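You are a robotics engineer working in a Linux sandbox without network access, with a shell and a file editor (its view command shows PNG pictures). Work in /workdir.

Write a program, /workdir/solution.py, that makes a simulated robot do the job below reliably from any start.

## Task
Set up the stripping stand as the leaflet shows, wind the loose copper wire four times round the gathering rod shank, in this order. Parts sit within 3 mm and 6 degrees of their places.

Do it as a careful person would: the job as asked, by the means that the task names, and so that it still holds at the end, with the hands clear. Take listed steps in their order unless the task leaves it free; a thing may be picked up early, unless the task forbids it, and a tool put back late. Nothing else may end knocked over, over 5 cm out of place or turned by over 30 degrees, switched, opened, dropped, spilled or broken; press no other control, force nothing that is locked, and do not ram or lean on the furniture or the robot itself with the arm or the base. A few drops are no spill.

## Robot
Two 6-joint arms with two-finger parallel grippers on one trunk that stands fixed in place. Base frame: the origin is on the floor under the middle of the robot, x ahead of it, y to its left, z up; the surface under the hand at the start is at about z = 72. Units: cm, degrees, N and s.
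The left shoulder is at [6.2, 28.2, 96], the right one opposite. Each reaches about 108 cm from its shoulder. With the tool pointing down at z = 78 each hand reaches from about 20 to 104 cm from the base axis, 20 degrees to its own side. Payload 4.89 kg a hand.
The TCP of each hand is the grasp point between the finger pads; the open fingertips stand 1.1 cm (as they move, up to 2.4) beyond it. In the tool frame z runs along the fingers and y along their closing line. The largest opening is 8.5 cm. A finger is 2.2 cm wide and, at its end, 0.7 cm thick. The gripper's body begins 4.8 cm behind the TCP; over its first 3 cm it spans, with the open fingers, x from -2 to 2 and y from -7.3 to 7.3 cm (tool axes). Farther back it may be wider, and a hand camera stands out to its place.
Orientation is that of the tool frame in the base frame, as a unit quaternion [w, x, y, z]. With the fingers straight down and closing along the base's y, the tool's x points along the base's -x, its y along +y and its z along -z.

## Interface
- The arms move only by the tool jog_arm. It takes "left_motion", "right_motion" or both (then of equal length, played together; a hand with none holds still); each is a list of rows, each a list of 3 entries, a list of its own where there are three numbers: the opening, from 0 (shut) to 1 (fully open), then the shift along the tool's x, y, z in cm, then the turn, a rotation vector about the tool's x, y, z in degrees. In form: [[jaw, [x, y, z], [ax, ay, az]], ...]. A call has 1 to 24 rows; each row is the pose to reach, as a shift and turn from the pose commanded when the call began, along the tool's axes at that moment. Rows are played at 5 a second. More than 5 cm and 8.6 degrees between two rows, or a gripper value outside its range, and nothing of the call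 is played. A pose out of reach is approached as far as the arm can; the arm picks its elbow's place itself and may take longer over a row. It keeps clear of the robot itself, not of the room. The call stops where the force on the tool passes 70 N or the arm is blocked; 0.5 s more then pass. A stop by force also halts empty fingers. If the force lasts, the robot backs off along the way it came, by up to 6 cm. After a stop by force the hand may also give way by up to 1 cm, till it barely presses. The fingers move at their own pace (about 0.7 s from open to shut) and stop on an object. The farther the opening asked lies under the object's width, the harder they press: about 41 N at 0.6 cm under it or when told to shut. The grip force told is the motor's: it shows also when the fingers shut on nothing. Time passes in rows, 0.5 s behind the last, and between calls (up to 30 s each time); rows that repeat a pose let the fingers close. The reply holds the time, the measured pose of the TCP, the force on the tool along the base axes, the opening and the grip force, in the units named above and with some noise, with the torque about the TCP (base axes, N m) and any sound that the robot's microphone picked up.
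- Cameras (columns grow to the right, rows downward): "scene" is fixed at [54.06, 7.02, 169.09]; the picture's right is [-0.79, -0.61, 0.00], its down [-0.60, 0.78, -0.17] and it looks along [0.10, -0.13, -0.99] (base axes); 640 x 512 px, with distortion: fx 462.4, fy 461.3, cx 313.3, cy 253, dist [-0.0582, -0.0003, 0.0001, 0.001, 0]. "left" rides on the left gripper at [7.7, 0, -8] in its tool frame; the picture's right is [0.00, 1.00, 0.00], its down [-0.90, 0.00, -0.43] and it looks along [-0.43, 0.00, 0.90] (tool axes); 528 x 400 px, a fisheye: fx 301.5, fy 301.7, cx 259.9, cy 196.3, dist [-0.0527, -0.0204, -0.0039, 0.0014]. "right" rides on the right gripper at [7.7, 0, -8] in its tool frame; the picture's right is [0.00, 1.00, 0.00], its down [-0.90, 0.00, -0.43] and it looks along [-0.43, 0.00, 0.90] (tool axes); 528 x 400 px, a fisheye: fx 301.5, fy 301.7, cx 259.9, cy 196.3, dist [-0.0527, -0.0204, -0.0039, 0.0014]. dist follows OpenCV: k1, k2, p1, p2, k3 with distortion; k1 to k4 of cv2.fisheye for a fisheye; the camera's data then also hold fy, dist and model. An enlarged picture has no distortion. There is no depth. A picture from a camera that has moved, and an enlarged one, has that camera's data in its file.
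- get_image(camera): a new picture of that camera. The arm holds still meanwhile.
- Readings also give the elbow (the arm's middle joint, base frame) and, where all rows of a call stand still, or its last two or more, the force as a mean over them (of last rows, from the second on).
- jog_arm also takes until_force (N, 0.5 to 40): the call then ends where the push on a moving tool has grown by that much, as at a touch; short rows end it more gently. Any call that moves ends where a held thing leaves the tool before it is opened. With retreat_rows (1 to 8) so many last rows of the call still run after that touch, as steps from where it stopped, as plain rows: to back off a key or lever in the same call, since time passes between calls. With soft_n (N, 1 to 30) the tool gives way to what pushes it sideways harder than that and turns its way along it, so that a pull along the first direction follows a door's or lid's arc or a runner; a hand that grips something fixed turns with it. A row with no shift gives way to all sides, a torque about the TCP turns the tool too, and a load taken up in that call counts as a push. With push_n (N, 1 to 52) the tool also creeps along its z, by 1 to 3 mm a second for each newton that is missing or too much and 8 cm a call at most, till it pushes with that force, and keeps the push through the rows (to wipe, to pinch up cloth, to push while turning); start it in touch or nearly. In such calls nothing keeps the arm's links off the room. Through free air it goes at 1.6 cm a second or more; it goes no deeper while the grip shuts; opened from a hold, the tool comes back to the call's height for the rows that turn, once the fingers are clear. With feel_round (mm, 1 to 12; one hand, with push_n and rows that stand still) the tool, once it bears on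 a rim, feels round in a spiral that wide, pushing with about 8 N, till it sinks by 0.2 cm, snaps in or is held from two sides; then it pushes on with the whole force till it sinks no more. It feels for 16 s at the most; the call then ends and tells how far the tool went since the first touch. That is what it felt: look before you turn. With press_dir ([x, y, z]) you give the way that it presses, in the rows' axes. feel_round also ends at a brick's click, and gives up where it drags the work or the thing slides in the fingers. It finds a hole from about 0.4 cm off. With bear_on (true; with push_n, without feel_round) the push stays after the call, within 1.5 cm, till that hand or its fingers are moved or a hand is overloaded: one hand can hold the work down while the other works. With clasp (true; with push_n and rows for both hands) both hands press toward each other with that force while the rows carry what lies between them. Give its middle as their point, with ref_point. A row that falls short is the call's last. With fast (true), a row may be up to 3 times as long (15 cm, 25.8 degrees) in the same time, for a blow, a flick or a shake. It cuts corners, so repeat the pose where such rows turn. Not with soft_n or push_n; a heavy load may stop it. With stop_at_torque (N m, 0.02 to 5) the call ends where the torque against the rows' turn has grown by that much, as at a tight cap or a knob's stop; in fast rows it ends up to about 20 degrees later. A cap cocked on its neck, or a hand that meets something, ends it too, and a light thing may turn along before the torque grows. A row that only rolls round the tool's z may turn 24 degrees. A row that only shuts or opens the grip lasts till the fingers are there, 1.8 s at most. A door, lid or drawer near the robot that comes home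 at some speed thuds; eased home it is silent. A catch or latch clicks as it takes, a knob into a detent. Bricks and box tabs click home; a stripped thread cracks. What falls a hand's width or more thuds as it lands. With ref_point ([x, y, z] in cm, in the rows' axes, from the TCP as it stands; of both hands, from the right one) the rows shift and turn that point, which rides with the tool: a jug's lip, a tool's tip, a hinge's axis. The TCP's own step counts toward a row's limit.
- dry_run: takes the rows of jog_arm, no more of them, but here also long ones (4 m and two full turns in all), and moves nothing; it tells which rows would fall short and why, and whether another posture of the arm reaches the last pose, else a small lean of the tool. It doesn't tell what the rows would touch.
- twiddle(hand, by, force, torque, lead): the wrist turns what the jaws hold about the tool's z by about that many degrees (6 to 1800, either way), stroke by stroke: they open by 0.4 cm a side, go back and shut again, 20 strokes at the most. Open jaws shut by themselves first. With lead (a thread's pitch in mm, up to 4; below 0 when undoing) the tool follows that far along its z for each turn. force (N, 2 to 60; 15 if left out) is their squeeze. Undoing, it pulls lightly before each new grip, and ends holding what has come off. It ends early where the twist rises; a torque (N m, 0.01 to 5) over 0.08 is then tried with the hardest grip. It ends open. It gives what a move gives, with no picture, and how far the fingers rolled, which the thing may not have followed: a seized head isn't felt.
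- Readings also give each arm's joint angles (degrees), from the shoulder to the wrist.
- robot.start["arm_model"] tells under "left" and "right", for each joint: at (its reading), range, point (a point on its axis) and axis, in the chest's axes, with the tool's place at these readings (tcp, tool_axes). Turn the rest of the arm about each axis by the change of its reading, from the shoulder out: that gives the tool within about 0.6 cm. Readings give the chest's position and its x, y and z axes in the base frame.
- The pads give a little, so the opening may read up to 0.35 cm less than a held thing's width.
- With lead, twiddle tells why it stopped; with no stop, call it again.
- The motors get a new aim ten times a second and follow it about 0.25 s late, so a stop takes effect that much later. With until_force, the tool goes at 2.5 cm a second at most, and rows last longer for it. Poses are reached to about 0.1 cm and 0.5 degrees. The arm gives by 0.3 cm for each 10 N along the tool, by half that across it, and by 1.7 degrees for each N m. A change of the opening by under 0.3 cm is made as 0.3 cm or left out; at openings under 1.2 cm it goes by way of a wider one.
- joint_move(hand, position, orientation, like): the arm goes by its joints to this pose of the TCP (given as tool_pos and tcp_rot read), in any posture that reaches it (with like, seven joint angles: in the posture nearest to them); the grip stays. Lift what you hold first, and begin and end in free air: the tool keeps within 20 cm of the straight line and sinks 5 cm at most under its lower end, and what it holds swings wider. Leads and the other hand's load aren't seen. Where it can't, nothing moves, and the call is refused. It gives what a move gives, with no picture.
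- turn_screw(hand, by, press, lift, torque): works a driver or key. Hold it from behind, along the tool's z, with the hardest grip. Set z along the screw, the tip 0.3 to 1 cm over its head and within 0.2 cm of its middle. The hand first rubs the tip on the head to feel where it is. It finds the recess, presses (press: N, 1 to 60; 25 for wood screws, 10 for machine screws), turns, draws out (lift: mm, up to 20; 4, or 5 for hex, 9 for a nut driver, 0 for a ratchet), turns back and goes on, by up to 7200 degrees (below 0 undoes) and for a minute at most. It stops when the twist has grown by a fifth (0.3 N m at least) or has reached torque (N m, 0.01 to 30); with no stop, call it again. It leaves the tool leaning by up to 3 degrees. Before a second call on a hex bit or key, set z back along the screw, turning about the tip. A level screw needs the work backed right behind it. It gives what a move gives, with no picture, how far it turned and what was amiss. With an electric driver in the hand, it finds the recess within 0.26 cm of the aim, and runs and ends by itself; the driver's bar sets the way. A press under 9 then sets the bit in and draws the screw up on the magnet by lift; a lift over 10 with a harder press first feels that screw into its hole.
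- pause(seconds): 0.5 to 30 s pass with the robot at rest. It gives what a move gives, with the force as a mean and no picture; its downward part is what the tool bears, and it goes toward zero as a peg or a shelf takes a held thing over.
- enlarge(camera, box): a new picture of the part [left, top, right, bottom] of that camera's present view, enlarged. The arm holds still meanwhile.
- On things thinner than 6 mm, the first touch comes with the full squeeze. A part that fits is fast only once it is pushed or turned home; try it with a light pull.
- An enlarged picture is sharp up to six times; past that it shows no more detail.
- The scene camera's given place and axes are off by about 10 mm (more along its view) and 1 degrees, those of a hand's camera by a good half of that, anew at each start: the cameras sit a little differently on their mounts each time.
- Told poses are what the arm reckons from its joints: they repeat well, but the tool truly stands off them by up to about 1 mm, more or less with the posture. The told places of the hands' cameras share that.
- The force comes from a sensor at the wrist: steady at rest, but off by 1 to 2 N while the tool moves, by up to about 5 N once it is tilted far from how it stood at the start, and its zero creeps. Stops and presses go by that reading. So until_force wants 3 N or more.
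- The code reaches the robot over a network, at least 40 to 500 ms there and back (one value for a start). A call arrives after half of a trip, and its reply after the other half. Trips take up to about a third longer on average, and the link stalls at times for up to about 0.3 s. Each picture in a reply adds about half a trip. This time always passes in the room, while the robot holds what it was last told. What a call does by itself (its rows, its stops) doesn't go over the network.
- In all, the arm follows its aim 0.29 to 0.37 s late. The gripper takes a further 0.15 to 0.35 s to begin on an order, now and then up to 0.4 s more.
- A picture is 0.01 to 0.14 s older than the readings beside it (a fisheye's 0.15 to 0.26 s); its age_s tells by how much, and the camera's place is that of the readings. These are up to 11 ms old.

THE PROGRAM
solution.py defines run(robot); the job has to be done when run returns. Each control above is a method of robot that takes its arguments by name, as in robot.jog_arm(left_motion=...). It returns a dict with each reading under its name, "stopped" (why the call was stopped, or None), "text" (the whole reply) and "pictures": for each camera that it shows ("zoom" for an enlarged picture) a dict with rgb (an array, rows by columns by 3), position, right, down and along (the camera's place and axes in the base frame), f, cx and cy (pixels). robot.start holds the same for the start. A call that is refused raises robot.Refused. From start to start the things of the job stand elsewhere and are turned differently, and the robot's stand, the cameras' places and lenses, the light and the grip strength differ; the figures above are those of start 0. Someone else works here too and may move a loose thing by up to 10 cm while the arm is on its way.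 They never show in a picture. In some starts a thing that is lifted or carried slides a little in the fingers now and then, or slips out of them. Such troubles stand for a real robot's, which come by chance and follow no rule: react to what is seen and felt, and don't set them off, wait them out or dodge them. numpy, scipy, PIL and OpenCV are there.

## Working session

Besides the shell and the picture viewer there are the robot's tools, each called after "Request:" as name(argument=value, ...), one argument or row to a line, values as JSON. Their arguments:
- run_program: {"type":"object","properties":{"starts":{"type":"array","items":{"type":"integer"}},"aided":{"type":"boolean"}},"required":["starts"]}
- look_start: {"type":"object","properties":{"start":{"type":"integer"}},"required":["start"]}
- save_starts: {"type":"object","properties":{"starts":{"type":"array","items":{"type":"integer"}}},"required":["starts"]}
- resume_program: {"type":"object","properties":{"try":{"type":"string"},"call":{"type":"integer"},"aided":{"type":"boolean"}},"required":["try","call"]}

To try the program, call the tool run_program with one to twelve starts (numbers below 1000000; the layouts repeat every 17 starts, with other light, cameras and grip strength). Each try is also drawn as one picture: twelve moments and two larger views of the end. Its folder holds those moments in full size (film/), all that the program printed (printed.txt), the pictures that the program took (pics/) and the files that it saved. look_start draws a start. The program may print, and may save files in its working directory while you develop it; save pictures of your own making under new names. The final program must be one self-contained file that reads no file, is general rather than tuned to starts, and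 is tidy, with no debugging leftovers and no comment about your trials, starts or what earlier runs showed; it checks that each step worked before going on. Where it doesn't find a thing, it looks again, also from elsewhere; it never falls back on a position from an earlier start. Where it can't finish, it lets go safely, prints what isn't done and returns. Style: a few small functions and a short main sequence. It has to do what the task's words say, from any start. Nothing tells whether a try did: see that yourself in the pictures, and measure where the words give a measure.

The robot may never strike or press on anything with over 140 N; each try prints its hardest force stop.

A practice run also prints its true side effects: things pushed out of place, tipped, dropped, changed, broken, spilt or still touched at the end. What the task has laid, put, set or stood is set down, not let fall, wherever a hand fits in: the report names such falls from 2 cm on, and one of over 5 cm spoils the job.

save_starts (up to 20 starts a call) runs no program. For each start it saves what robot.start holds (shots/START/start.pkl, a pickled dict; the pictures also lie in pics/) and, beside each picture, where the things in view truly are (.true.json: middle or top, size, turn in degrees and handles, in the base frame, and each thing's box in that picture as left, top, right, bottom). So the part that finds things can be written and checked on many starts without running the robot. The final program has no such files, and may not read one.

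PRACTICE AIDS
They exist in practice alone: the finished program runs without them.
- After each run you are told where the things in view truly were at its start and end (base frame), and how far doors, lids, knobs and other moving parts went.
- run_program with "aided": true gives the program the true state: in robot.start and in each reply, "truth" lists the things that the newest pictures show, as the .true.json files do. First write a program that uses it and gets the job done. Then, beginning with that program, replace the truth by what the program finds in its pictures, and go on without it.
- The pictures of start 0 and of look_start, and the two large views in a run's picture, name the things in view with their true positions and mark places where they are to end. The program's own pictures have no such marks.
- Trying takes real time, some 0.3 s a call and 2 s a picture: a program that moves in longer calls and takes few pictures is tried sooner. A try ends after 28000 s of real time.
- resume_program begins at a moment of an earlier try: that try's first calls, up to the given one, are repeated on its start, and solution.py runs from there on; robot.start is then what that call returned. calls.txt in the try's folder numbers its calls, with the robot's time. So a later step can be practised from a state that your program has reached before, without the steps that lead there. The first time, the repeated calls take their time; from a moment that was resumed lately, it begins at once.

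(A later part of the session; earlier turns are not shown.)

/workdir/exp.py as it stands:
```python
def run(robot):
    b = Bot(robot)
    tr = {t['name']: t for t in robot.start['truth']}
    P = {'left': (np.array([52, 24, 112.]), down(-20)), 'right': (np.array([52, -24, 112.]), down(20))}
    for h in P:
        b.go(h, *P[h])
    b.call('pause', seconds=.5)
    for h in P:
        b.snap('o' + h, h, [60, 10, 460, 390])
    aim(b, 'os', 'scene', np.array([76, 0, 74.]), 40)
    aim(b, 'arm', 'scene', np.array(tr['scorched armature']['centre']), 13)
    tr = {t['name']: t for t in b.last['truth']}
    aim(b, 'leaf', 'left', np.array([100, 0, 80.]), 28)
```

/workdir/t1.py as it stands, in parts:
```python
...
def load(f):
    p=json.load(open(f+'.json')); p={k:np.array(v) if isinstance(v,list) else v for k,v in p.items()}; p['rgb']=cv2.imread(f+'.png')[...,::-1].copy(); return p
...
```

View /workdir/tmp/a.png

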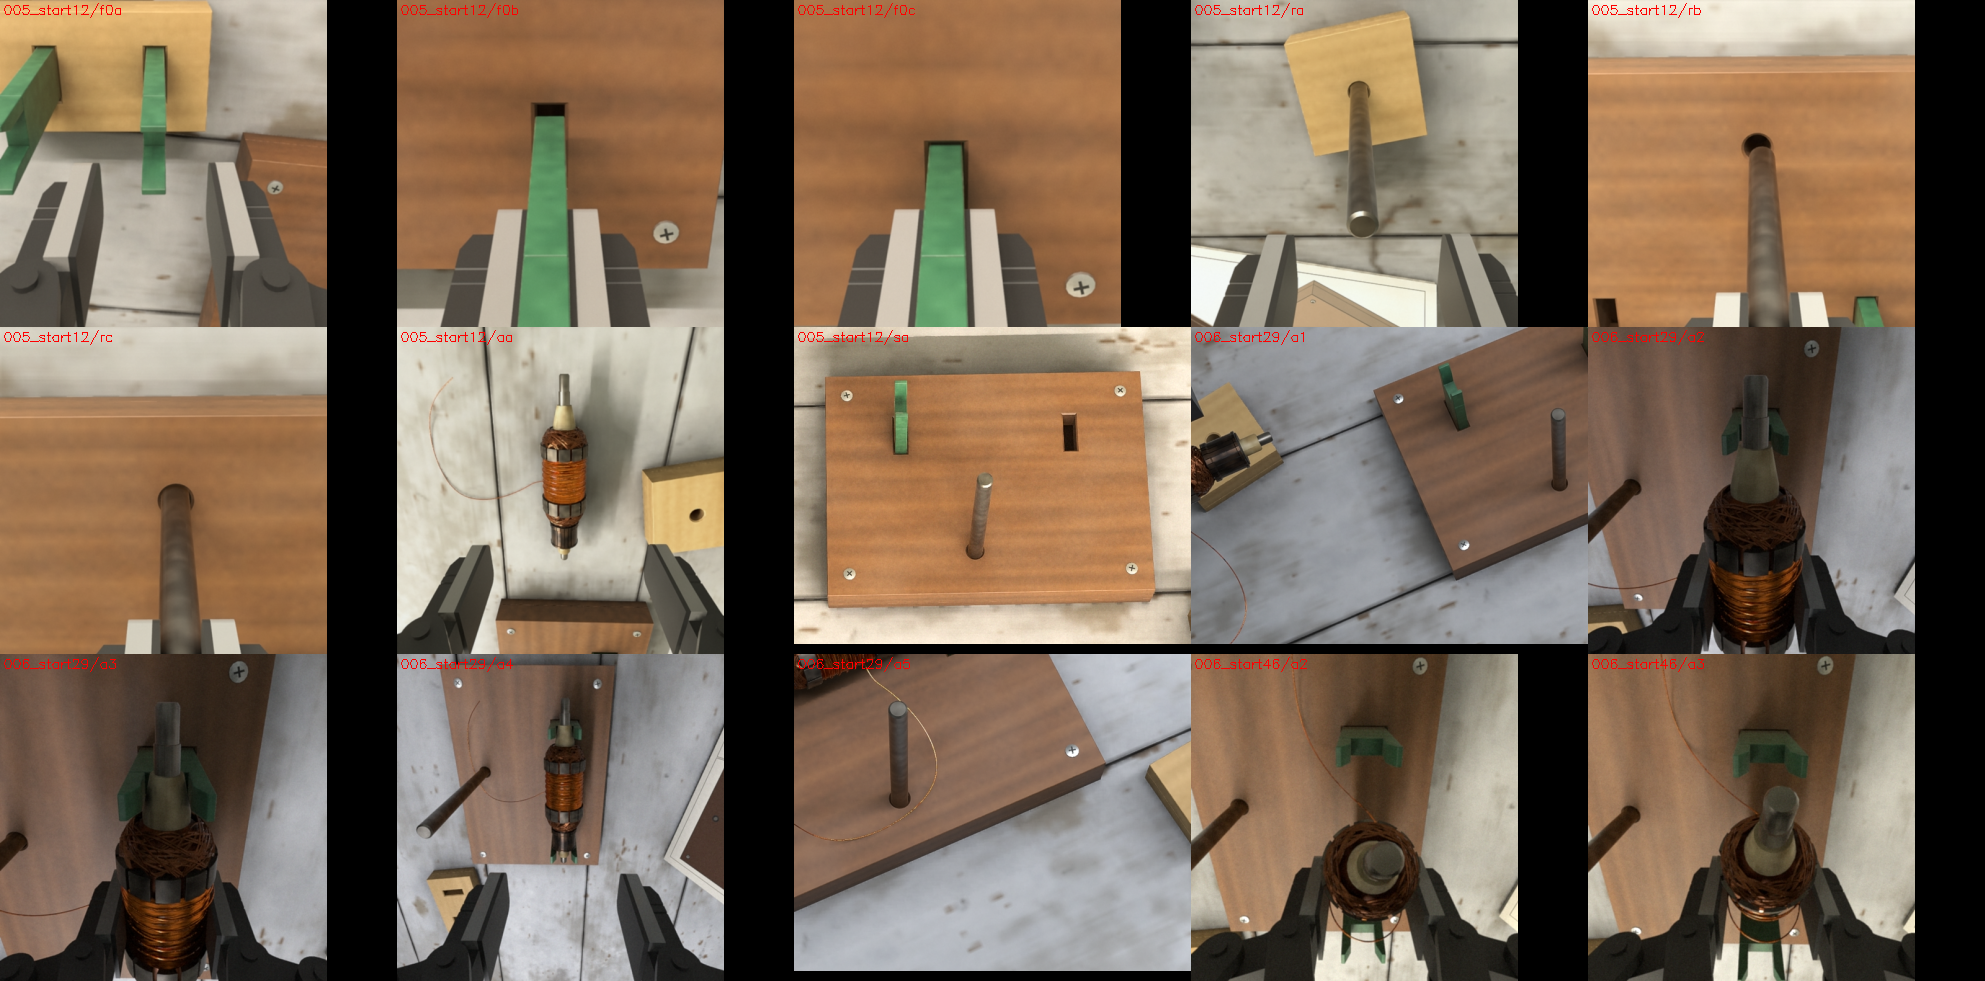

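```bash
cd /workdir && python3 - <<'E'
import pickle,glob,numpy as np
for s in range(0,17,2):
    d=pickle.load(open(f'shots/{s}/start.pkl','rb'))
    print(s,d['chest position'],d['chest axes'][0],d['left_tool_pos'],d['right_tool_pos'],d['left_tcp_rot'])
print([ (j['at'],j['range']) for j in d['arm_model']['left']['joints']] if 'joints' in d['arm_model']['left'] else d['arm_model']['left'])
for f in ('runs/012_start17/oleft.pkl','runs/012_start17/leaf.pkl'):
    p=pickle.load(open(f,'rb')); print({k:v for k,v in p.items() if k not in('rgb','state')},p['rgb'].shape)
print({k:v for k,v in d['pictures']['left'].items() if k!='rgb'})
E
grep -n "" runs/006_start29/printed.txt | tail -14 | cut -c1-170; grep -n "" runs/006_start46/printed.txt | tail -12 | cut -c1-170
```

```text
0 [-0.01, -0.01, 96.01] [1.0, -0.0002, 0.0] [61.04, 29.36, 99.85] [62.08, -20.79, 102.59] [-0.001, -0.001, 1.0, -0.001]
2 [0.02, 0.01, 96.01] [1.0, -0.0002, 0.0] [65.81, 25.44, 97.43] [64.35, -32.69, 100.77] [0.0, 0.0, 1.0, 0.0]
4 [0.01, -0.01, 96.0] [1.0, -0.0002, 0.0] [62.73, 39.11, 101.46] [40.26, -58.77, 99.41] [0.0, 0.0, 1.0, 0.0]
6 [-0.02, 0.01, 96.01] [1.0, -0.0002, 0.0] [64.59, 27.63, 103.38] [61.48, -16.6, 104.03] [0.0, 0.0, 1.0, 0.0]
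8 [-0.01, 0.02, 96.01] [1.0, -0.0002, 0.0] [68.98, 23.0, 103.15] [61.73, -33.05, 96.97] [0.0, 0.0, 1.0, 0.0]
10 [0.01, 0.01, 95.99] [1.0, -0.0002, 0.0] [59.55, 25.11, 99.03] [51.79, -21.4, 107.32] [-0.001, 0.0, 1.0, 0.0]
12 [0.0, 0.02, 96.0] [1.0, -0.0002, 0.0] [73.26, 33.76, 98.98] [58.68, -16.08, 99.32] [0.0, 0.0, 1.0, -0.001]
14 [0.0, -0.0, 96.01] [1.0, 0.0, 0.0] [61.22, 20.83, 100.63] [55.63, -29.27, 98.07] [0.0, 0.0, 1.0, 0.0]
16 [-0.0, -0.01, 96.0] [1.0, -0.0002, 0.0] [52.68, 18.93, 104.28] [64.57, -18.35, 106.19] [0.0, 0.0, 1.0, -0.001]
{'at': [11.34, 3.24, 0.0, 101.46, 104.68, 89.94, 11.35], 'range': [[-170.0, 170.0], [-95.0, 112.0], [0.0, 0.0], [2.0, 164.0], [-66.0, 273.0], [-170.0, 170.0], [-175.0, 175.0]], 'point': [[6.0, 42.0, 0.0], [3.29, 28.47, 0.0], [3.29, 28.47, 0.0], [8.22, 40.84, 42.43], [45.4, 33.39, 32.48], [42.9, 20.94, 32.48], [52.7, 18.96, 22.48]], 'axis': [[0.0, 0.0, -1.0], [0.1965, 0.9805, 0.0], [0.0, 0.0, 0.0], [0.1965, 0.9805, 0.0], [-0.1965, -0.9805, 0.0], [0.9805, -0.1965, -0.0004], [0.0006, 0.001, 1.0]], 'slides': [False, False, False, False, False, False, False], 'tcp': [52.69, 18.95, 8.27], 'tool_axes': [[-1.0, -0.0003, 0.0006], [-0.0003, 1.0, -0.001], [-0.0006, -0.001, -1.0]]}
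{'position': array([ 44.65,  26.58, 119.97]), 'right': array([0.3388, 0.9409, 0.0023]), 'down': array([ 0.8484, -0.3065,  0.4317]), 'along': array([ 0.4069, -0.1443, -0.902 ]), 'f': 236.7, 'cx': 263.5, 'cy': 255.1, 'age_s': 0.22, 'cam': 'left'} (528, 528, 3)
{'position': array([ 44.65,  26.58, 119.97]), 'right': array([0.3388, 0.9409, 0.0023]), 'down': array([ 0.8484, -0.3065,  0.4316]), 'along': array([ 0.4068, -0.1442, -0.902 ]), 'f': 499.3, 'cx': 337.4, 'cy': -16.7, 'age_s': 0.196, 'cam': 'left'} (528, 528, 3)
{'position': array([ 44.98,  18.87, 112.24]), 'right': array([-2.e-04,  1.e+00, -3.e-03]), 'down': array([0.9032, 0.0014, 0.4293]), 'along': array([ 0.4294, -0.0026, -0.9032]), 'f': 301.5, 'cx': 259.9, 'cy': 196.3, 'fy': 301.7, 'dist': array([-0.0527, -0.0204, -0.0039,  0.0014]), 'model': 'fisheye', 'age_s': 0.206}
13:down 50.5 [82.94, 23.65, 85.48] [0.1, -0.1, 0.1] [0.01, 0.01, 0.02] 3.96 0.0  [] 38
14:grip 51.8 [82.94, 23.65, 85.47] [0.1, -0.2, 0.3] [0.01, 0.01, 0.01] 0.97 28.6  [] 39
15:lift 53.3 [82.99, 23.71, 90.01] [-0.3, 0.3, -1.2] [-0.04, -0.05, -0.01] 0.97 28.5  [] 41
16:over 58.6 [68.79, 0.96, 88.21] [0.3, -0.2, -0.8] [0.02, 0.03, 0.0] 0.97 28.3  [] 46
17:in 61.7 [68.8, 0.93, 85.47] [0.4, 0.1, 1.1] [0.01, -0.07, 0.01] 0.97 28.8 stopped in row 13 (left hand): the force on the tool changed by as muc [] 49
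18:open 63.2 [68.79, 0.93, 85.47] [-0.3, 0.2, 0.5] [-0.04, -0.03, 0.01] 4.0 0.0  [] 50
19:down 73.8 [72.31, 25.94, 74.41] [-0.2, 0.0, 0.1] [0.0, -0.02, 0.0] 7.0 0.1  [] 56
20:grip 75.7 [72.3, 25.94, 74.43] [0.0, -0.1, 0.1] [-0.06, -0.01, 0.01] 3.28 28.1  [] 59
21:lift 77.0 [72.32, 26.04, 77.36] [-0.4, 0.1, -3.5] [-0.02, -0.05, -0.01] 3.28 28.3  [] 62
22:lift 79.5 [72.3, 26.02, 94.38] [-0.6, -0.2, -4.2] [0.04, -0.08, 0.0] 3.28 28.0  [] 67
23:over 83.8 [77.26, 0.55, 93.75] [-0.1, -0.7, -3.3] [0.09, 0.0, 0.0] 3.28 27.7  [] 77
24:over 86.6 [77.29, 0.55, 83.81] [-0.2, 0.4, -3.2] [-0.06, -0.02, 0.0] 3.28 28.1  [] 82
25:in 90.3 [77.31, 0.53, 80.26] [0.0, -0.6, -1.8] [0.13, -0.01, -0.01] 3.28 28.3 stopped in row 15 (left hand): the force on the tool changed by as muc [] 91
26:open 91.7 [77.31, 0.53, 80.27] [-0.3, -0.5, 0.3] [0.06, -0.04, 0.01] 5.04 0.1  [] 95
15:lift 53.8 [82.99, 23.71, 90.0] [-0.3, 0.3, -1.0] [-0.03, -0.05, -0.02] 0.97 28.8  [] 41
16:over 59.6 [68.78, 0.91, 88.26] [0.6, -0.1, -0.7] [0.03, 0.08, 0.01] 0.97 28.8  [] 46
17:in 62.7 [68.82, 0.96, 85.49] [0.4, -0.1, 1.2] [0.1, 0.0, 0.0] 0.97 28.6 stopped in row 13 (left hand): the force on the tool changed by as muc [] 49
18:open 64.4 [68.78, 0.95, 85.49] [0.2, -0.5, 0.8] [0.07, 0.02, 0.0] 4.0 0.1  [] 50
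19:down 75.4 [72.33, 26.03, 74.43] [0.0, -0.4, 0.5] [0.05, -0.01, 0.0] 7.0 0.0  [] 57
20:grip 77.2 [72.33, 26.04, 74.48] [0.9, -1.2, 2.5] [0.15, 0.08, -0.02] 3.23 28.1  [] 60
21:lift 78.6 [72.26, 25.96, 77.3] [0.8, 0.2, -3.1] [-0.02, 0.1, -0.02] 3.23 28.4  [] 62
22:lift 81.2 [72.37, 25.96, 94.43] [0.2, 0.6, -3.4] [-0.08, 0.02, -0.02] 3.48 27.6  [] 69
23:over 85.8 [77.09, 0.6, 93.84] [0.1, 0.3, -3.6] [-0.03, 0.03, -0.02] 3.48 27.2  [] 84
24:over 88.8 [77.31, 0.5, 83.75] [0.0, 0.4, -3.0] [-0.05, -0.02, 0.0] 3.48 27.1  [] 93
25:in 91.0 [77.28, 0.57, 82.51] [0.7, 1.4, -3.1] [-0.03, 0.1, -0.02] 3.32 23.7 stopped in row 6 (left hand): the force on the tool changed by as much [] 101
26:open 92.7 [77.3, 0.57, 82.67] [0.4, 0.7, 0.1] [-0.1, 0.05, -0.01] 4.99 0.2  [] 106
```

```bash
mkdir -p /workdir/src && cd /workdir/src && cat > p1.py <<'E'
"""Sets up the stripping stand and winds the armature's loose wire round the gathering rod.

Lengths are in cm and angles in degrees. A pose is a 4x4 matrix, in the base frame unless
said otherwise. A thing's own frame lies in its middle, with z along its upright or its axle.
"""
import itertools

import cv2
import numpy as np
from numpy.linalg import inv, norm
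from scipy.optimize import least_squares
from scipy.spatial.transform import Rotation

TABLE = 72.0
X, Y, Z = np.eye(3)
RANDOM = np.random.default_rng(0)


class Trouble(Exception):
    """A step did not work out."""


# ---------------------------------------------------------------- geometry

def pose(place=(0, 0, 0), turn=(0, 0, 0)):
    """The pose, or the poses, with this place and this rotation vector."""
    place, turn = np.broadcast_arrays(np.asarray(place, float), np.asarray(turn, float))
    frame = np.zeros(place.shape[:-1] + (4, 4))
    axes = Rotation.from_rotvec(np.radians(turn).reshape(-1, 3)).as_matrix()
    frame[..., :3, :3] = axes.reshape(place.shape + (3,))
    frame[..., :3, 3], frame[..., 3, 3] = place, 1
    return frame


def turned(axis, angle):
    return pose(turn=np.multiply.outer(angle, axis))


def raised(frame, height):
    return pose(np.multiply.outer(height, Z)) @ frame


def place_of(frame):
    return frame[..., :3, 3]


def turn_of(frame):
    return Rotation.from_matrix(frame[..., :3, :3]).as_rotvec(degrees=True)


def transform(frame, points):
    return points @ frame[..., :3, :3].swapaxes(-1, -2) + frame[..., None, :3, 3]


def unit(vectors):
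    return vectors / (norm(vectors, axis=-1, keepdims=True) + 1e-9)


def heading(angle):
    return np.stack([np.cos(np.radians(angle)), np.sin(np.radians(angle)), 0 * angle], -1)


def bearing(vectors):
    return np.degrees(np.arctan2(vectors[..., 1], vectors[..., 0]))


def wrapped(angle):
    return (angle + 180) % 360 - 180


def grid(*ticks):
    return np.stack(np.meshgrid(*ticks, indexing="ij"), -1).reshape(-1, len(ticks))


def filled(frame, half, step=1.0):
    """Points that fill a box."""
    return transform(frame, grid(*[np.linspace(-h, h, int(2 * h / step) + 2) for h in half]))


def clearance(points, boxes):
    """How far the points stay from the nearest of the boxes, each a pose and half sizes."""
    gaps = [np.abs(transform(inv(frame), points)) - half for frame, half in boxes]
    return min((norm(np.maximum(g, 0), axis=-1) + np.minimum(g.max(-1), 0)).min() for g in gaps)


# ---------------------------------------------------------------- the things

class Kind:
    """A sort of thing: its size, samples of its outline, and how it shows in a picture.

    tint weighs the step in log colour across the outline, and any_tint the step's size.
    rests lists the heights over the table, tilts and rolls at which it may stand or lie.
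    A round thing has a profile of (z, radius); gaps pair a point on it with one in a cut-out.
    """

    def __init__(self, name, half, tint, rests, profile=None, gaps=(), any_tint=0.0):
        self.name, self.half, self.rests = name, np.array(half), rests
        self.tint, self.any_tint = np.array(tint), any_tint
        self.gaps = np.reshape(gaps, (-1, 2, 3))
        core = self.half if profile is None else [profile[0][1]] * 2 + [half[2]]
        edges = []
        for axis, size in zip((X, Y, Z), core):
            if axis[2] and profile is not None:
                edges += [[*axis, *axis * z, 0, 0, 0, radius] for z, radius in profile]
            else:
                spread = np.linspace(-0.75, 0.75, int(np.clip(1.7 * size, 2, 7))) * size
                edges += [[*axis, *axis * at, *core, 0] for at in spread]
        edges = np.concatenate([edges, np.multiply(edges, [-1] * 3 + [1] * 7)])
        self.axis, self.base, self.core, self.radius = np.split(edges, [3, 6, 9], axis=1)


BOARD = Kind("board", (8, 11, 1.4), (2.5, 0, -2.5), [(1.4, 0, 0)],
             gaps=[[(x + 2, y, 1.4), (x, y, 1.4)] for x, y in ((3.5, 5.85), (3.5, -5.85), (-5, 1))])
FORK_BLOCK = Kind("fork block", (5, 3, 1.1), (1, 3, -4), [(1.1, 0, 0)])
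ROD_BLOCK = Kind("rod block", (3.5, 3.5, 1.4), (1, 3, -4), [(1.4, 0, 0)])
FORK = Kind("fork", (1.3, 0.4, 4.2), (-3.5, 3.5, 0),
            [(5.2, 0, 0), (4.2, 0, 0), (0.4, 90, 90), (3.2, 90, 90), (1.3, 90, 0), (4.1, 90, 0),
             (2.0, 70, 90), (2.0, 110, 90)],
            gaps=[[(x, 0, z), (0, 0, z)] for x in (-1, 1) for z in (3.0, 3.7)])
ROD = Kind("rod", (0.5, 0.5, 7.75), (-1.6, -0.4, 0),
           [(8.55, 0, 0), (0.5, 90, 0), (3.3, 90, 0), (2.2, 77, 0)],
           profile=[(z, 0.5) for z in np.linspace(-7.2, 7.2, 13)])
ARMATURE = Kind("armature", (1.8, 1.8, 7.75), (-0.1, -0.3, -0.3),
                [(1.8, 90, 0), (4.6, 90, 0), (7.6, 90, 0), (3.4, 75, 0), (3.4, 105, 0)],
                profile=[(-7.4, 0.35), (-6.9, 0.35), (-6.2, 0.4), (-5.4, 0.6), (-4.7, 0.75),
                         (-4.1, 1.25), (-3.6, 1.6), (-2.8, 1.8), (-1.5, 1.7), (0.3, 1.7),
                         (1.7, 1.8), (2.7, 1.6), (3.2, 1.35), (4.2, 1.2), (5.0, 1.2), (5.6, 1.2),
                         (6.2, 0.55), (6.7, 0.55), (7.4, 0.35)], any_tint=1.2)

# Places in the board's frame; its x points from the rod's hole toward the forks.
SCREWS = grid((-6.5, 6.5), (-9.5, 9.5), (1.48,))
FORK_SEATS = pose([(3.5, 5.85, 3.6), (3.5, -5.85, 3.6)])
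ROD_SEAT = pose((-5, 1, 7.15))
ARMATURE_SEAT = pose((3.5, 0.55, 6.2), (90, 0, 0)) @ turned(Z, -90)
E
cat > p2.py <<'E'


# ---------------------------------------------------------------- seeing

class View:
    """An enlarged picture, with the camera's told pose and the correction of that pose."""

    def __init__(self, picture, camera, mount):
        self.camera, self.mount = camera, mount
        self.rgb = picture["rgb"].astype(np.float32)
        self.colour = np.log(cv2.GaussianBlur(self.rgb, (0, 0), 0.8) + 6)
        self.focal, self.centre = picture["f"], np.array([picture["cx"], picture["cy"]])
        self.told = pose(picture["position"])
        self.told[:3, :3] = np.column_stack([picture[k] for k in ("right", "down", "along")])

    @property
    def frame(self):
        return self.told @ self.mount

    def pixels(self, points, frame=None):
        local = transform(inv(self.frame if frame is None else frame), points)
        return self.focal * local[..., :2] / np.maximum(local[..., 2:], 0.1) + self.centre

    def sample(self, points, image=None):
        """The image's values where the points show, and NaN outside of the picture."""
        image = self.colour if image is None else image
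        where = self.pixels(points).astype(np.float32)
        return cv2.remap(image, where, None, cv2.INTER_LINEAR, borderValue=[np.nan] * 4)


def match(kind, poses, view, depth, span=(-99, 99)):
    """How well the outline at each pose shows in the view, up to 1; span limits the z used."""
    eye = transform(inv(poses), place_of(view.frame)[None])
    across = np.cross(kind.axis, unit(kind.base - eye))
    side = unit(across)
    edge = kind.base + kind.core * np.sign(side) + kind.radius * side
    gaps = np.broadcast_to(kind.gaps, (len(poses),) + kind.gaps.shape)
    inner = np.concatenate([edge - min(depth, 0.7 * kind.half.min()) * side, gaps[:, :, 0]], 1)
    outer = np.concatenate([edge + depth * side, gaps[:, :, 1]], 1)
    step = np.nan_to_num(view.sample(transform(poses, inner)) - view.sample(transform(poses, outer)))
    weight = np.concatenate([norm(across, axis=-1), np.ones(gaps.shape[:2])], 1)
    weight *= (span[0] < inner[..., 2]) & (inner[..., 2] < span[1])
    contrast = np.tanh(step @ kind.tint + kind.any_tint * norm(step, axis=-1))
    return (contrast * weight).sum(1) / weight.sum(1)


def refine(kind, guess, views, spread, about=None, span=(-99, 99)):
    """The best matching pose near a guess, and its match in each view.

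    spread gives the doubt in the guess: shifts and turns along the axes of the pose about.
    """
    about = pose(place_of(guess)) if about is None else about
    mean, scatter = np.zeros(6), np.eye(6)
    for depth in np.geomspace(0.4, 0.08, 26):
        tries = RANDOM.multivariate_normal(mean, scatter, 600 if depth > 0.3 else 160)
        poses = about @ pose(*np.split(tries * spread, 2, axis=1)) @ inv(about) @ guess
        scores = np.array([match(kind, poses, view, depth, span) for view in views])
        best = np.argsort(0.004 * (tries ** 2).sum(1) - scores.mean(0))[:24]
        offsets = tries[best] - mean
        mean, scatter = tries[best].mean(0), 0.25 * scatter + 0.75 * offsets.T @ offsets / len(best)
    found = about @ pose(*np.split(mean * spread, 2)) @ inv(about) @ guess
    return found, np.array([match(kind, found[None], view, 0.15, span)[0] for view in views])


def candidates(kind, views, rest, taken):
    """The best few poses of a thing that rests in this way anywhere on the table."""
    height, tilt, roll = rest
    spots = grid(np.arange(40, 108, 0.4), np.arange(-56, 56, 0.4), [TABLE + height])
    cues = [(view.sample(spots.reshape(170, -1, 3)) - np.median(view.colour, (0, 1))) @ kind.tint
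            for view in views]
    cues = np.tanh(cues).reshape(len(views), -1)
    cue = np.nansum(cues, 0) / np.maximum(np.isfinite(cues).sum(0), 2)
    for frame in taken:
        cue[norm(spots - place_of(frame), axis=1) < 3] = -1
    spots = RANDOM.choice(spots[cue >= min(0.6 * cue.max(), cue.max())], 5000)
    poses = pose(spots, np.outer(RANDOM.uniform(0, 360, len(spots)), Z))
    poses = poses @ turned(Y, tilt) @ turned(Z, roll)
    scores = np.mean([match(kind, poses, view, 0.5 * kind.half.min() + 0.25) for view in views], 0)
    return [(scores[i], poses[i]) for i in np.argsort(-scores)[:2]]


def search(kind, views, taken=()):
    """The pose of the best matching thing of a kind, away from the taken poses, and its match."""
    rough = [found for rest in kind.rests for found in candidates(kind, views, rest, taken)]
    rough = [guess for _, guess in sorted(rough, key=lambda found: -found[0])[:3]]
    if kind in (BOARD, ARMATURE, FORK):
        rough.append(rough[0] @ turned(Z if kind is BOARD else Y, 180))
    spread = (0.8, 0.8, 0.01, 0.1, 0.1, 6) if len(kind.rests) == 1 else (0.6, 0.6, 0.3, 4, 4, 8)
    fits = [refine(kind, guess, views, np.array(spread)) for guess in rough]
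    return max(((found, np.sort(scores)[-3:].mean()) for found, scores in fits), key=lambda f: f[1])


def find_screws(view, board, doubt):
    """The board's screws that show within doubt of their places, as (number, pixel) pairs."""
    ticks = np.arange(-doubt - 0.9, doubt + 0.9, 0.04)
    radius = norm(grid(*[np.arange(-22, 23) * 0.04] * 2), axis=1).reshape(45, 45)
    head, ring = radius < 0.35, (radius > 0.6) & (radius < 0.88)
    found = []
    for number, screw in enumerate(SCREWS):
        points = transform(board, screw + grid(ticks, ticks, [0])).reshape(len(ticks), -1, 3)
        colour = view.sample(points)
        brown = np.nan_to_num(colour[..., 0] - colour[..., 2])
        response = cv2.matchTemplate(brown, np.float32(ring / ring.sum() - head / head.sum()),
                                     cv2.TM_CCORR)
        row, column = np.unravel_index(response.argmax(), response.shape)
        patch, depth = np.s_[row:row + 45, column:column + 45], response.max()
        if depth > 0.2 and brown[patch][ring].std() < 0.15 * depth:
            weight = np.clip((brown[patch][ring].mean() - brown[patch]) / depth - 0.25, 0, 0.4)
            weight *= radius < 0.6
            middle = np.tensordot(weight, points[patch], 2) / weight.sum()
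            found.append((number, view.pixels(middle[None])[0]))
    return found


def screw_errors(view, found, board, mount):
    seen = view.pixels(transform(board, SCREWS), view.told @ mount)
    return [error / 0.4 for number, pixel in found for error in seen[number] - pixel]


def calibrate(views, board):
    """The board's pose and both hand cameras' mounts, from the screws in these views."""
    def unpack(x):
        mounts = {"left": pose(x[3:6], x[6:9]), "right": pose(x[9:12], x[12:15])}
        return board @ pose((x[0], x[1], 0), x[2] * Z), mounts

    def errors(x):
        moved, mounts = unpack(x)
        misses = [screw_errors(view, found, moved, mounts[view.camera]) for view, found in sights]
        return np.concatenate(misses + [x[:3] / 2, x[3:] / 0.6])

    for doubt in (1.2, 0.3):
        sights = [(view, find_screws(view, board, doubt)) for view in views]
        fit = least_squares(errors, np.zeros(15), loss="soft_l1", f_scale=2)
        board, mounts = unpack(fit.x)
        for view in views:
            view.mount = mounts[view.camera]
    if sum(len(found) for _, found in sights) < 2.5 * len(views) or np.median(abs(fit.fun)) > 2:
        raise Trouble("the board's screws were not seen well")
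    return board, mounts


def register(view, board):
    """Corrects the view's pose a little, so that the screws in it show at their places."""
    def errors(x):
        return np.r_[screw_errors(view, found, board, view.mount @ pose(x[:3], x[3:])), x / 0.1]

    found = find_screws(view, board, 0.3)
    x = least_squares(errors, np.zeros(6), loss="soft_l1", f_scale=2).x
    view.mount = view.mount @ pose(x[:3], x[3:])
    return view
E
cat > p3.py <<'E'


# ---------------------------------------------------------------- the hands

DOWN = np.diag([-1.0, 1.0, -1.0, 1.0])
CAMERA = pose((7.7, 0, -8)) @ turned(Y, -25.46) @ turned(Z, 90)
TABLE_BOX = (pose((70, 0, TABLE - 20)), (90, 150, 20))


def tool(place, yaw=0.0, lean=(0, 0, 0)):
    """A tool that points down, is turned by yaw and then leans by a rotation vector."""
    return pose(place, lean) @ turned(Z, yaw) @ DOWN


def fingertip(opening):
    """How far the fingertips stand beyond the TCP."""
    return 2.4 - 1.3 * (opening / 8.5) ** 2.6


def hand_boxes(frame, opening):
    tip, pad = fingertip(opening), opening / 2
    parts = [((0, 0, -6.3), (2, 3.75, 1.5)), ((0, 0, -11.5), (3.6, 3.75, 3.7)),
             ((0, 0, -21), (4.8, 4.8, 6)), ((8.2, 0, -9.6), (2, 1.8, 2.2)), ((5, 0, -12), (2.5, 1, 1))]
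    for side in (-1, 1):
        parts += [((0, side * (pad + 0.4), tip - 1), (1.1, 0.4, 1)),
                  ((0, side * (pad + 0.7), tip - 3), (1.1, 0.7, 1)),
                  ((0, side * (pad + 1.2), tip - 5), (1.7, 1.2, 1)),
                  ((0, side * (pad / 2 + 3.7), tip - 7.6), (1.7, 1.5, 1.6))]
    return [(frame @ pose(middle), half) for middle, half in parts]


def hand_points(opening):
    return np.concatenate([filled(frame, half, 0.5 * min(half) + 0.5)
                           for frame, half in hand_boxes(pose(), opening)])


class Hand:
    """One arm with its gripper and camera."""

    def __init__(self, robot, name, readings):
        self.robot, self.name, self.readings = robot, name, readings
        self.side = 1 if name == "left" else -1
        self.shoulder = np.array([6, 42 * self.side, 96])
        self.jaw, self.mount = self.opening, pose()

    @property
    def pose(self):
        frame = pose(self.readings[self.name + "_tool_pos"])
        frame[:3, :3] = Rotation.from_quat(np.roll(self.readings[self.name + "_tcp_rot"], -1)).as_matrix()
        return frame

    @property
    def opening(self):
        return self.readings[self.name + "_opening"]

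    def posture(self, frame):
        """The arm's stretch, the sine of its wrist's swing, and the tool's yaw and lean."""
        along = frame[:3, 2]
        wrist = place_of(frame) - 24.23 * along - self.shoulder
        azimuth = bearing(wrist) + self.side * np.degrees(np.arcsin(12.75 / max(norm(wrist[:2]), 13)))
        ahead, beside = heading(azimuth), heading(azimuth + 90)
        forearm = wrist - 10 * unit(np.cross(along, beside))
        lean = unit(np.cross(along, Z)) * np.degrees(np.arccos(np.clip(-along[2], -1, 1)))
        roll = wrapped(bearing(-(pose(turn=-lean) @ frame)[:3, 0]) - azimuth)
        return np.hypot(forearm @ ahead, forearm[2]), along @ beside, azimuth + roll, roll, lean

    def reaches(self, frame):
        stretch, swing, _, roll, _ = self.posture(frame)
        return 28 < stretch < 80 and abs(swing) < 0.87 and abs(roll) < 160

    def within_reach(self, frame, pivot=0.0):
        """The pose, leaning outward about a point on the tool's z as far as the reach needs."""
        point = pose(place_of(frame) + pivot * frame[:3, 2])
        axis = unit(np.cross(place_of(frame) - self.shoulder, Z))
        for angle in range(45):
            leaning = point @ turned(axis, angle) @ inv(point) @ frame
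            if self.posture(leaning)[0] < 80.2:
                break
        return leaning

    def between(self, start, end, step=4.0):
        """Poses on a straight way, along which the wrist stays within its range."""
        (*_, yaw0, _, lean0), (*_, yaw1, _, lean1) = self.posture(start), self.posture(end)
        count = max(norm(place_of(end - start)) / step, (abs(yaw1 - yaw0) + norm(lean1 - lean0)) / 6.5)
        ends = np.r_[place_of(start), yaw0, lean0], np.r_[place_of(end), yaw1, lean1]
        return [self.within_reach(tool(at[:3], at[3], at[4:]))
                for at in np.linspace(*ends, int(count) + 2)[1:]]

    def play(self, poses, **options):
        """Moves through the poses; tells whether the arm stopped on the way."""
        while len(poses):
            shifts = inv(self.pose) @ np.array(poses[:22])
            rows = [[min(self.jaw / 8.5, 1), place_of(s).tolist(), turn_of(s).tolist()] for s in shifts]
            try:
                self.readings.update(self.robot.jog_arm(**{self.name + "_motion": rows}, **options))
            except self.robot.Refused as refusal:
                raise Trouble(f"the {self.name} arm did not get there ({refusal})")
            if self.readings["stopped"]:
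                return True
            poses = poses[22:]
        return False

    def move(self, *stations, step=4.0):
        """Moves through free air by way of the stations, and comes to rest."""
        ends = (self.pose,) + stations
        way = [at for leg in zip(ends, stations) for at in self.between(*leg, step)]
        if self.play(way + way[-1:]) or norm(place_of(self.pose - way[-1])) > 1.5:
            raise Trouble(f"the {self.name} arm was stopped on its way")

    def feel_to(self, goal, force):
        """Moves gently until something is touched; tells how far short of the goal it ended."""
        self.play(self.between(self.pose, goal, 0.35), until_force=force)
        return norm(place_of(self.pose - goal))

    def grip(self, opening):
        self.jaw = opening
        self.play([self.pose])
        return self.opening

    def travel(self, goal, boxes, load=np.zeros((0, 3)), floor=0.0, step=4.0):
        """Goes up, across and down to the goal, as low as the boxes and the floor allow."""
        start, body = self.pose, np.concatenate([hand_points(self.jaw), load])
        lowest = max(start[2, 3], goal[2, 3], floor)
        for height in np.arange(lowest, lowest + 30, 2):
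            top = [self.within_reach(raised(end, height - end[2, 3])) for end in (start, goal)]
            if all(clearance(transform(at, body), boxes) > 2 for at in self.between(*top)):
                return self.move(*top, goal, step=step)
        raise Trouble(f"the {self.name} hand has no free way")

    def look(self, target, size):
        """An enlarged picture that shows size cm to all sides of the target."""
        local = transform(inv(self.pose @ CAMERA), np.array([target]))[0]
        pixel = (260, 196) + 301 * unit(local[:2]) * np.arccos(unit(local)[2])
        reach = np.clip(301 * np.arctan(size / norm(local)), 30, 196)
        pixel = np.clip(pixel, reach, (527 - reach, 399 - reach))
        box = [int(edge) for edge in np.r_[pixel - reach, pixel + reach]]
        picture = self.robot.enlarge(camera=self.name, box=box)["pictures"]["zoom"]
        return View(picture, self.name, self.mount)

    def vantage(self, target, azimuth, pitch, distance, boxes):
        """A free pose from which the camera sees the target from about this direction."""
        options = grid(range(-90, 91, 15), (0, 8, 16, 24), range(0, 25, 3))
        for turn, steeper, farther in sorted(options, key=lambda o: abs(o) @ (0.5, 0.6, 1)):
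            frame = tool(target, azimuth + turn + 180) @ turned(Y, pitch + steeper - 72)
            back = (distance + farther) * (CAMERA @ turned(X, 7.5))[:3, 2]
            frame = frame @ pose(-place_of(CAMERA) - back)
            if self.reaches(frame) and clearance(transform(frame, hand_points(8.5)), boxes) > 3:
                return frame
        raise Trouble(f"the {self.name} camera has no free place to look from")
E
cat > ../dev_survey.py <<'E'


import pickle, time
def run(robot):
    readings = dict(robot.start)
    hands = [Hand(robot, n, readings) for n in ('left', 'right')]
    keep = []
    plain = View.__init__
    def init(self, picture, camera, mount):
        plain(self, picture, camera, mount); keep.append((dict(picture), camera, TAG[0]))
    View.__init__ = init
    TAG = ['wide']
    ceiling = [(pose((80, 0, 70)), (40, 60, 19))]
    home = lambda h: tool((52, 32 * h.side, 106), -20 * h.side)
    for h in hands:
        h.grip(8.5)
    wide = []
    for h in hands:
        for target, az, pitch, dist in (((78, 14 * h.side, 74), 140 * h.side, 62, 52), ((74, -6 * h.side, 74), 170 * h.side, 72, 52)):
            h.travel(h.vantage(np.array(target, float), az, pitch, dist, ceiling), ceiling)
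            print(h.name, place_of(h.pose), np.round(h.posture(h.pose)[:4], 1))
            wide.append(h.look(np.array(target, float), 36))
        h.travel(home(h), ceiling)
    t = time.time()
    board, score = search(BOARD, wide)
    print('board', place_of(board).round(2), turn_of(board).round(1), score, time.time() - t)
    TAG[0] = 'cal'
    cal = []
    for h in hands:
        for az, pitch in ((90, 62), (160, 52), (230, 66), (180, 80)):
            h.travel(h.vantage(place_of(board), az * h.side, pitch, 30, ceiling), ceiling)
            print(h.name, place_of(h.pose), np.round(h.posture(h.pose)[:4], 1))
            cal.append(h.look(place_of(board), 15))
        h.travel(home(h), ceiling)
    pickle.dump((keep, robot.start.get('truth')), open('views.pkl', 'wb'))
    board, mounts = calibrate(cal, board)
    print('board', place_of(board).round(2), turn_of(board).round(2), [(place_of(m).round(2), turn_of(m).round(2)) for m in mounts.values()], readings['time_s'])
E
cd .. && cat src/p[123].py > core.py && cat > t5.py <<'E'
from core import *
import pickle,glob,time
h=Hand(None,'left',{'left_opening':8.5})
print(CAMERA.round(2))
print(ARMATURE_SEAT.round(2), (turned(Y,90)).round(1))
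t=np.array([78,0,74.]); f=h.vantage(t,140,62,52,[TABLE_BOX]); print(f.round(2),h.posture(f)); e=f@CAMERA; d=t-place_of(e); print(norm(d),bearing(-d),np.degrees(np.arcsin(-unit(d)[2])),transform(inv(e),t[None]))
print(len(hand_points(5)))
for d in sorted(glob.glob('runs/012_*'))[:5]:
    vs=[View(pickle.load(open(f'{d}/{n}.pkl','rb')),'left',pose()) for n in('oleft','oright')]
    t0=time.time(); b,s=search(BOARD,vs); print(place_of(b).round(1),turn_of(b).round(1),round(s,2),round(time.time()-t0,1))
E
python3 t5.py
```

```text
[[ 0.   -0.9  -0.43  7.7 ]
 [ 1.    0.    0.    0.  ]
 [ 0.   -0.43  0.9  -8.  ]
 [ 0.    0.    0.    1.  ]]
[[ 0.    1.    0.    3.5 ]
 [-0.    0.   -1.    0.55]
 [-1.    0.    0.    6.2 ]
 [ 0.    0.    0.    1.  ]] [[ 0.  0.  1.  0.]
 [ 0.  1.  0.  0.]
 [-1.  0.  0.  0.]
 [ 0.  0.  0.  1.]]
[[-7.5000e-01  6.4000e-01  1.3000e-01  6.6200e+01]
 [ 6.3000e-01  7.7000e-01 -1.1000e-01  9.9000e+00]
 [-1.7000e-01  0.0000e+00 -9.8000e-01  1.1339e+02]
 [ 0.0000e+00  0.0000e+00  0.0000e+00  1.0000e+00]] (np.float64(66.1609375518919), np.float64(-0.07113693136951121), np.float64(-40.0), np.float64(-24.183557502023916), array([-6.42787606, -7.66044439,  0.        ]))
51.99999999999999 140.0 62.03999999792425 [[-7.10542736e-15 -6.78736200e+00  5.15551328e+01]]
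1131
[73.7 -5.3 73.4] [  0.   -0.  179.9] 0.27 0.5
[ 69.  -10.2  73.4] [  0.    0.  179.2] 0.28 0.4
[74.3 -4.6 73.4] [  -0.    -0.  -179.8] 0.26 0.4
[68.7  5.5 73.4] [ -0.    0.  179.7] 0.29 0.4
[83.4 -1.  73.4] [ 0.   0.  -1.8] 0.21 0.5
```

```bash
cd /workdir && python3 - <<'E'
s=open('src/p2.py').read()
old=s[s.index('def match('):s.index('def refine(')]
new='''def match(kind, poses, view, depth, span=(-99, 99)):
    """How well the outline at each pose shows in the view, up to 1; span limits the z used."""
    def step(inner, outer):
        return np.nan_to_num(view.sample(transform(poses, inner)) - view.sample(transform(poses, outer)))

    eye = transform(inv(poses), place_of(view.frame)[None])
    depth = max(depth, 1.5 * norm(eye[0]) / view.focal)
    across = np.cross(kind.axis, unit(kind.base - eye))
    side = unit(across)
    edge = kind.base + kind.core * np.sign(side) + kind.radius * side
    steps = step(edge - min(depth, 0.7 * kind.half.min()) * side, edge + depth * side)
    contrast = np.tanh(steps @ kind.tint + kind.any_tint * norm(steps, axis=-1))
    weight = norm(across, axis=-1) * (span[0] < edge[..., 2]) * (edge[..., 2] < span[1])
    score = (contrast * weight).sum(1) / weight.sum(1)
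    if kind.gaps and span[1] > kind.half[2]:
        gaps = norm(step(*np.swapaxes(kind.gaps, 0, 1)), axis=-1)
        return 0.85 * score + 0.15 * np.tanh(gaps).mean(1)
    return score


'''
open('src/p2.py','w').write(s.replace(old,new))
s=open('src/p1.py').read()
s=s.replace('''        self.tint, self.any_tint = np.array(tint), any_tint
        self.gaps = np.reshape(gaps, (-1, 2, 3))
''','''        self.tint, self.any_tint, self.gaps = np.array(tint), any_tint, gaps
''')
open('src/p1.py','w').write(s)
E
cat src/p[123].py > core.py; sed -i 's/\[:5\]:/[:9]:/' t5.py; python3 t5.py | tail -9; cat core.py dev_survey.py > solution.py
```

```text
[73.7 -5.3 73.4] [-0.   0.   0.3] 0.59 0.7
[ 69.  -10.2  73.4] [ 0.   0.  -0.2] 0.64 0.6
[74.3 -4.6 73.4] [-0.   0.   0.3] 0.56 0.6
[68.6  5.6 73.4] [ 0.  -0.  -0.3] 0.62 0.6
[83.3 -0.8 73.4] [ 0.  -0.  -0.5] 0.51 0.6
[74.   0.4 73.4] [0.  0.  0.5] 0.54 0.6
[74.1 -0.  73.4] [ 0.  0. -1.] 0.5 0.6
[79.5  0.2 73.4] [0.  0.  0.2] 0.58 0.6
[ 74.1 -10.8  73.4] [  -0.     0.  -179.9] 0.57 0.5
```

Request:
run_program(
  starts=[17,21,22],
  aided=true,
)

```text
start 17: the program ran to its end; ended at 66 s after 30 calls; force stops 0; side effects: none; picture: runs/015_start17/film.png
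truly, at the start (base frame, cm): stand fork middle [70.8, -25.5, 77.2], turned -56.0 degrees; stand fork middle [73.6, -29.6, 77.2], turned -56.0 degrees; gathering rod middle [86.5, 11.1, 80.5], turned -105.0 degrees; scorched armature middle [70.3, 22.6, 73.8], turned -63.0 degrees; loose copper wire middle [68.3, 22.3, 73.4]; gathering rod shank top [86.5, 11.1, 80.5], turned 180.0 degrees; slotted block middle [72.2, -27.6, 73.1], turned -56.0 degrees; rod block middle [86.5, 11.1, 73.4], turned -105.0 degrees
truly, at the end (base frame, cm): stand fork middle [70.8, -25.5, 77.2], turned -56.0 degrees; stand fork middle [73.6, -29.6, 77.2], turned -56.0 degrees; gathering rod middle [86.5, 11.1, 80.5], turned -105.0 degrees; scorched armature middle [70.3, 22.6, 73.8], turned -63.0 degrees; loose copper wire middle [68.3, 22.3, 73.4]; gathering rod shank top [86.5, 11.1, 80.5], turned 180.0 degrees; slotted block middle [72.2, -27.6, 73.1], turned -56.0 degrees
left [ 66.18  23.88 113.35] [ 62.2  -0.1 -39.8 -37. ]
left [ 65.64  -4.56 115.56] [ 78.    0.  -10.3  18. ]
right [ 66.2  -23.91 113.36] [62.2  0.1 40.  37.4]
right [ 65.79   4.58 115.43] [ 78.2   0.    9.8 -18.5]
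board [73.51 -5.19 73.4 ] [0.  0.  0.2] 0.6469789544055303 2.0348684787750244
left [73.55 -0.12 93.41] [ 69.5  -0.2 -90.  -70.2]
left [63.78 -1.66 94.54] [ 56.8   0.1 -20.    7.9]
left [71.14 -7.97 93.62] [74.1  0.1 50.  80.3]
left [74.8  -5.2  93.95] [78.9 -0.1 -0.1 24.6]
right [ 73.56 -10.25  93.41] [65.2  0.2 89.9 77.8]
right [63.8  -8.74 94.6 ] [51.   0.  20.   1.2]
right [71.1  -2.35 93.58] [ 68.3  -0.1 -50.  -73.5]
right [74.84 -5.22 94.  ] [ 74.    0.   -0.1 -18.1]
board [73.81 -5.02 73.4 ] [ 0.01  0.   -0.11] [(array([-0.11,  0.31, -0.21]), array([-0.24,  0.49,  0.66])), (array([ 0.36,  0.46, -0.14]), array([ 0.34, -0.2 , -0.06]))] 66.4

start 21: the program ran to its end; ended at 71 s after 32 calls; force stops 0; side effects: none; picture: runs/015_start21/film.png
truly, at the start (base frame, cm): stand fork middle [88.3, -21.6, 77.2], turned -121.0 degrees; stand fork middle [85.7, -25.9, 77.2], turned -121.0 degrees; gathering rod middle [93.2, 23.4, 80.5], turned -78.0 degrees; scorched armature middle [74.2, 19.4, 73.8], turned -141.0 degrees; loose copper wire middle [73.5, 21.3, 73.4]; gathering rod shank top [93.2, 23.4, 80.5], turned -69.0 degrees; rod block middle [93.2, 23.4, 73.4], turned -78.0 degrees; slotted block middle [87.0, -23.7, 73.1], turned -121.0 degrees
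truly, at the end (base frame, cm): stand fork middle [88.3, -21.6, 77.2], turned -121.0 degrees; stand fork middle [85.7, -25.9, 77.2], turned -121.0 degrees; gathering rod middle [93.2, 23.4, 80.5], turned -78.0 degrees; scorched armature middle [74.2, 19.4, 73.8], turned -141.0 degrees; loose copper wire middle [73.5, 21.3, 73.4]; gathering rod shank top [93.2, 23.4, 80.5], turned -69.0 degrees
left [ 66.14  23.9  113.34] [ 62.1  -0.1 -40.  -37.3]
left [ 65.85  -4.6  115.58] [ 78.2  -0.  -10.1  18. ]
right [ 66.19 -23.87 113.36] [62.2  0.1 39.8 37. ]
right [ 65.64   4.58 115.66] [ 78.1   0.   10.3 -17.8]
board [83.37 -0.72 73.4 ] [-0.  -0.  -0.5] 0.5389304488723431 1.7873914241790771
left [83.38  4.42 93.33] [ 76.1  -0.2 -90.  -75.5]
left [73.66  2.83 94.51] [ 62.3   0.  -19.9   1.1]
left [81.03 -3.61 93.7 ] [79.5  0.1 50.  74.5]
left [83.73  0.59 93.98] [79.4 -0.1 74.8 92.3]
right [83.36 -5.87 93.35] [75.6  0.2 90.1 76.4]
right [73.71 -4.21 94.55] [61.5  0.  19.8  0.1]
right [81.    2.08 93.66] [ 78.7  -0.1 -49.7 -73.3]
right [83.68 -1.94 93.95] [ 78.7   0.1 -75.3 -92. ]
board [ 8.381e+01 -1.000e-02  7.340e+01] [-0.01 -0.01 -0.29] [(array([ 0.89,  0.4 , -0.53]), array([ 0.12, -0.09,  0.27])), (array([ 0.37, -0.45, -1.06]), array([-0.19,  0.44, -0.4 ]))] 71.0

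start 22: the program ran to its end; ended at 67 s after 30 calls; force stops 0; side effects: none; picture: runs/015_start22/film.png
truly, at the start (base frame, cm): stand fork middle [85.5, -19.1, 77.2], turned -87.0 degrees; stand fork middle [85.7, -24.1, 77.2], turned -87.0 degrees; gathering rod middle [83.8, 24.7, 80.5], turned -76.0 degrees; scorched armature middle [90.9, 6.4, 73.8], turned -138.0 degrees; loose copper wire middle [90.1, 8.3, 73.4]; gathering rod shank top [83.8, 24.7, 80.5], turned 0.0 degrees; slotted block middle [85.6, -21.6, 73.1], turned -87.0 degrees; rod block middle [83.8, 24.7, 73.4], turned -76.0 degrees
truly, at the end (base frame, cm): stand fork middle [85.5, -19.1, 77.2], turned -87.0 degrees; stand fork middle [85.7, -24.1, 77.2], turned -87.0 degrees; gathering rod middle [83.8, 24.7, 80.5], turned -76.0 degrees; scorched armature middle [90.9, 6.4, 73.8], turned -138.0 degrees; loose copper wire middle [90.1, 8.3, 73.4]; gathering rod shank top [83.8, 24.7, 80.5], turned 0.0 degrees
left [ 66.13  23.91 113.37] [ 62.1  -0.1 -40.  -37.4]
left [ 65.86  -4.58 115.52] [78.2 -0.  -9.8 18.4]
right [ 66.26 -23.88 113.37] [62.3  0.1 40.  37.3]
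right [ 65.71   4.47 115.49] [ 77.9   0.    9.9 -18.3]
board [73.66  0.23 73.4 ] [ 0.  -0.  -0.7] 0.5222460297002508 1.798579454421997
left [73.72  5.3  93.31] [ 67.2  -0.2 -90.  -74.2]
left [63.9   3.76 94.6 ] [ 53.8   0.  -20.    3.3]
left [71.3  -2.57 93.66] [71.2  0.1 50.  76.8]
left [75.02  0.24 93.94] [76.3 -0.1  0.1 21.3]
right [73.68 -4.87 93.42] [67.3  0.2 90.2 74. ]
right [64.02 -3.25 94.61] [54.2 -0.  20.  -3.7]
right [71.29  3.01 93.6 ] [ 71.4  -0.1 -50.1 -77.2]
right [74.97  0.23 94.  ] [ 76.4   0.   -0.2 -21.8]
board [7.379e+01 1.000e-02 7.340e+01] [ 0.   -0.01 -0.1 ] [(array([-0.46, -0.46, -0.24]), array([-0.08,  0.4 , -0.29])), (array([-0.16,  0.21,  0.54]), array([ 0.15, -0.48, -0.33]))] 67.2
```

```bash
cd /workdir && sed -i '/print(h.name/d' dev_survey.py && cat core.py dev_survey.py > solution.py
```

```text
(no output)
```

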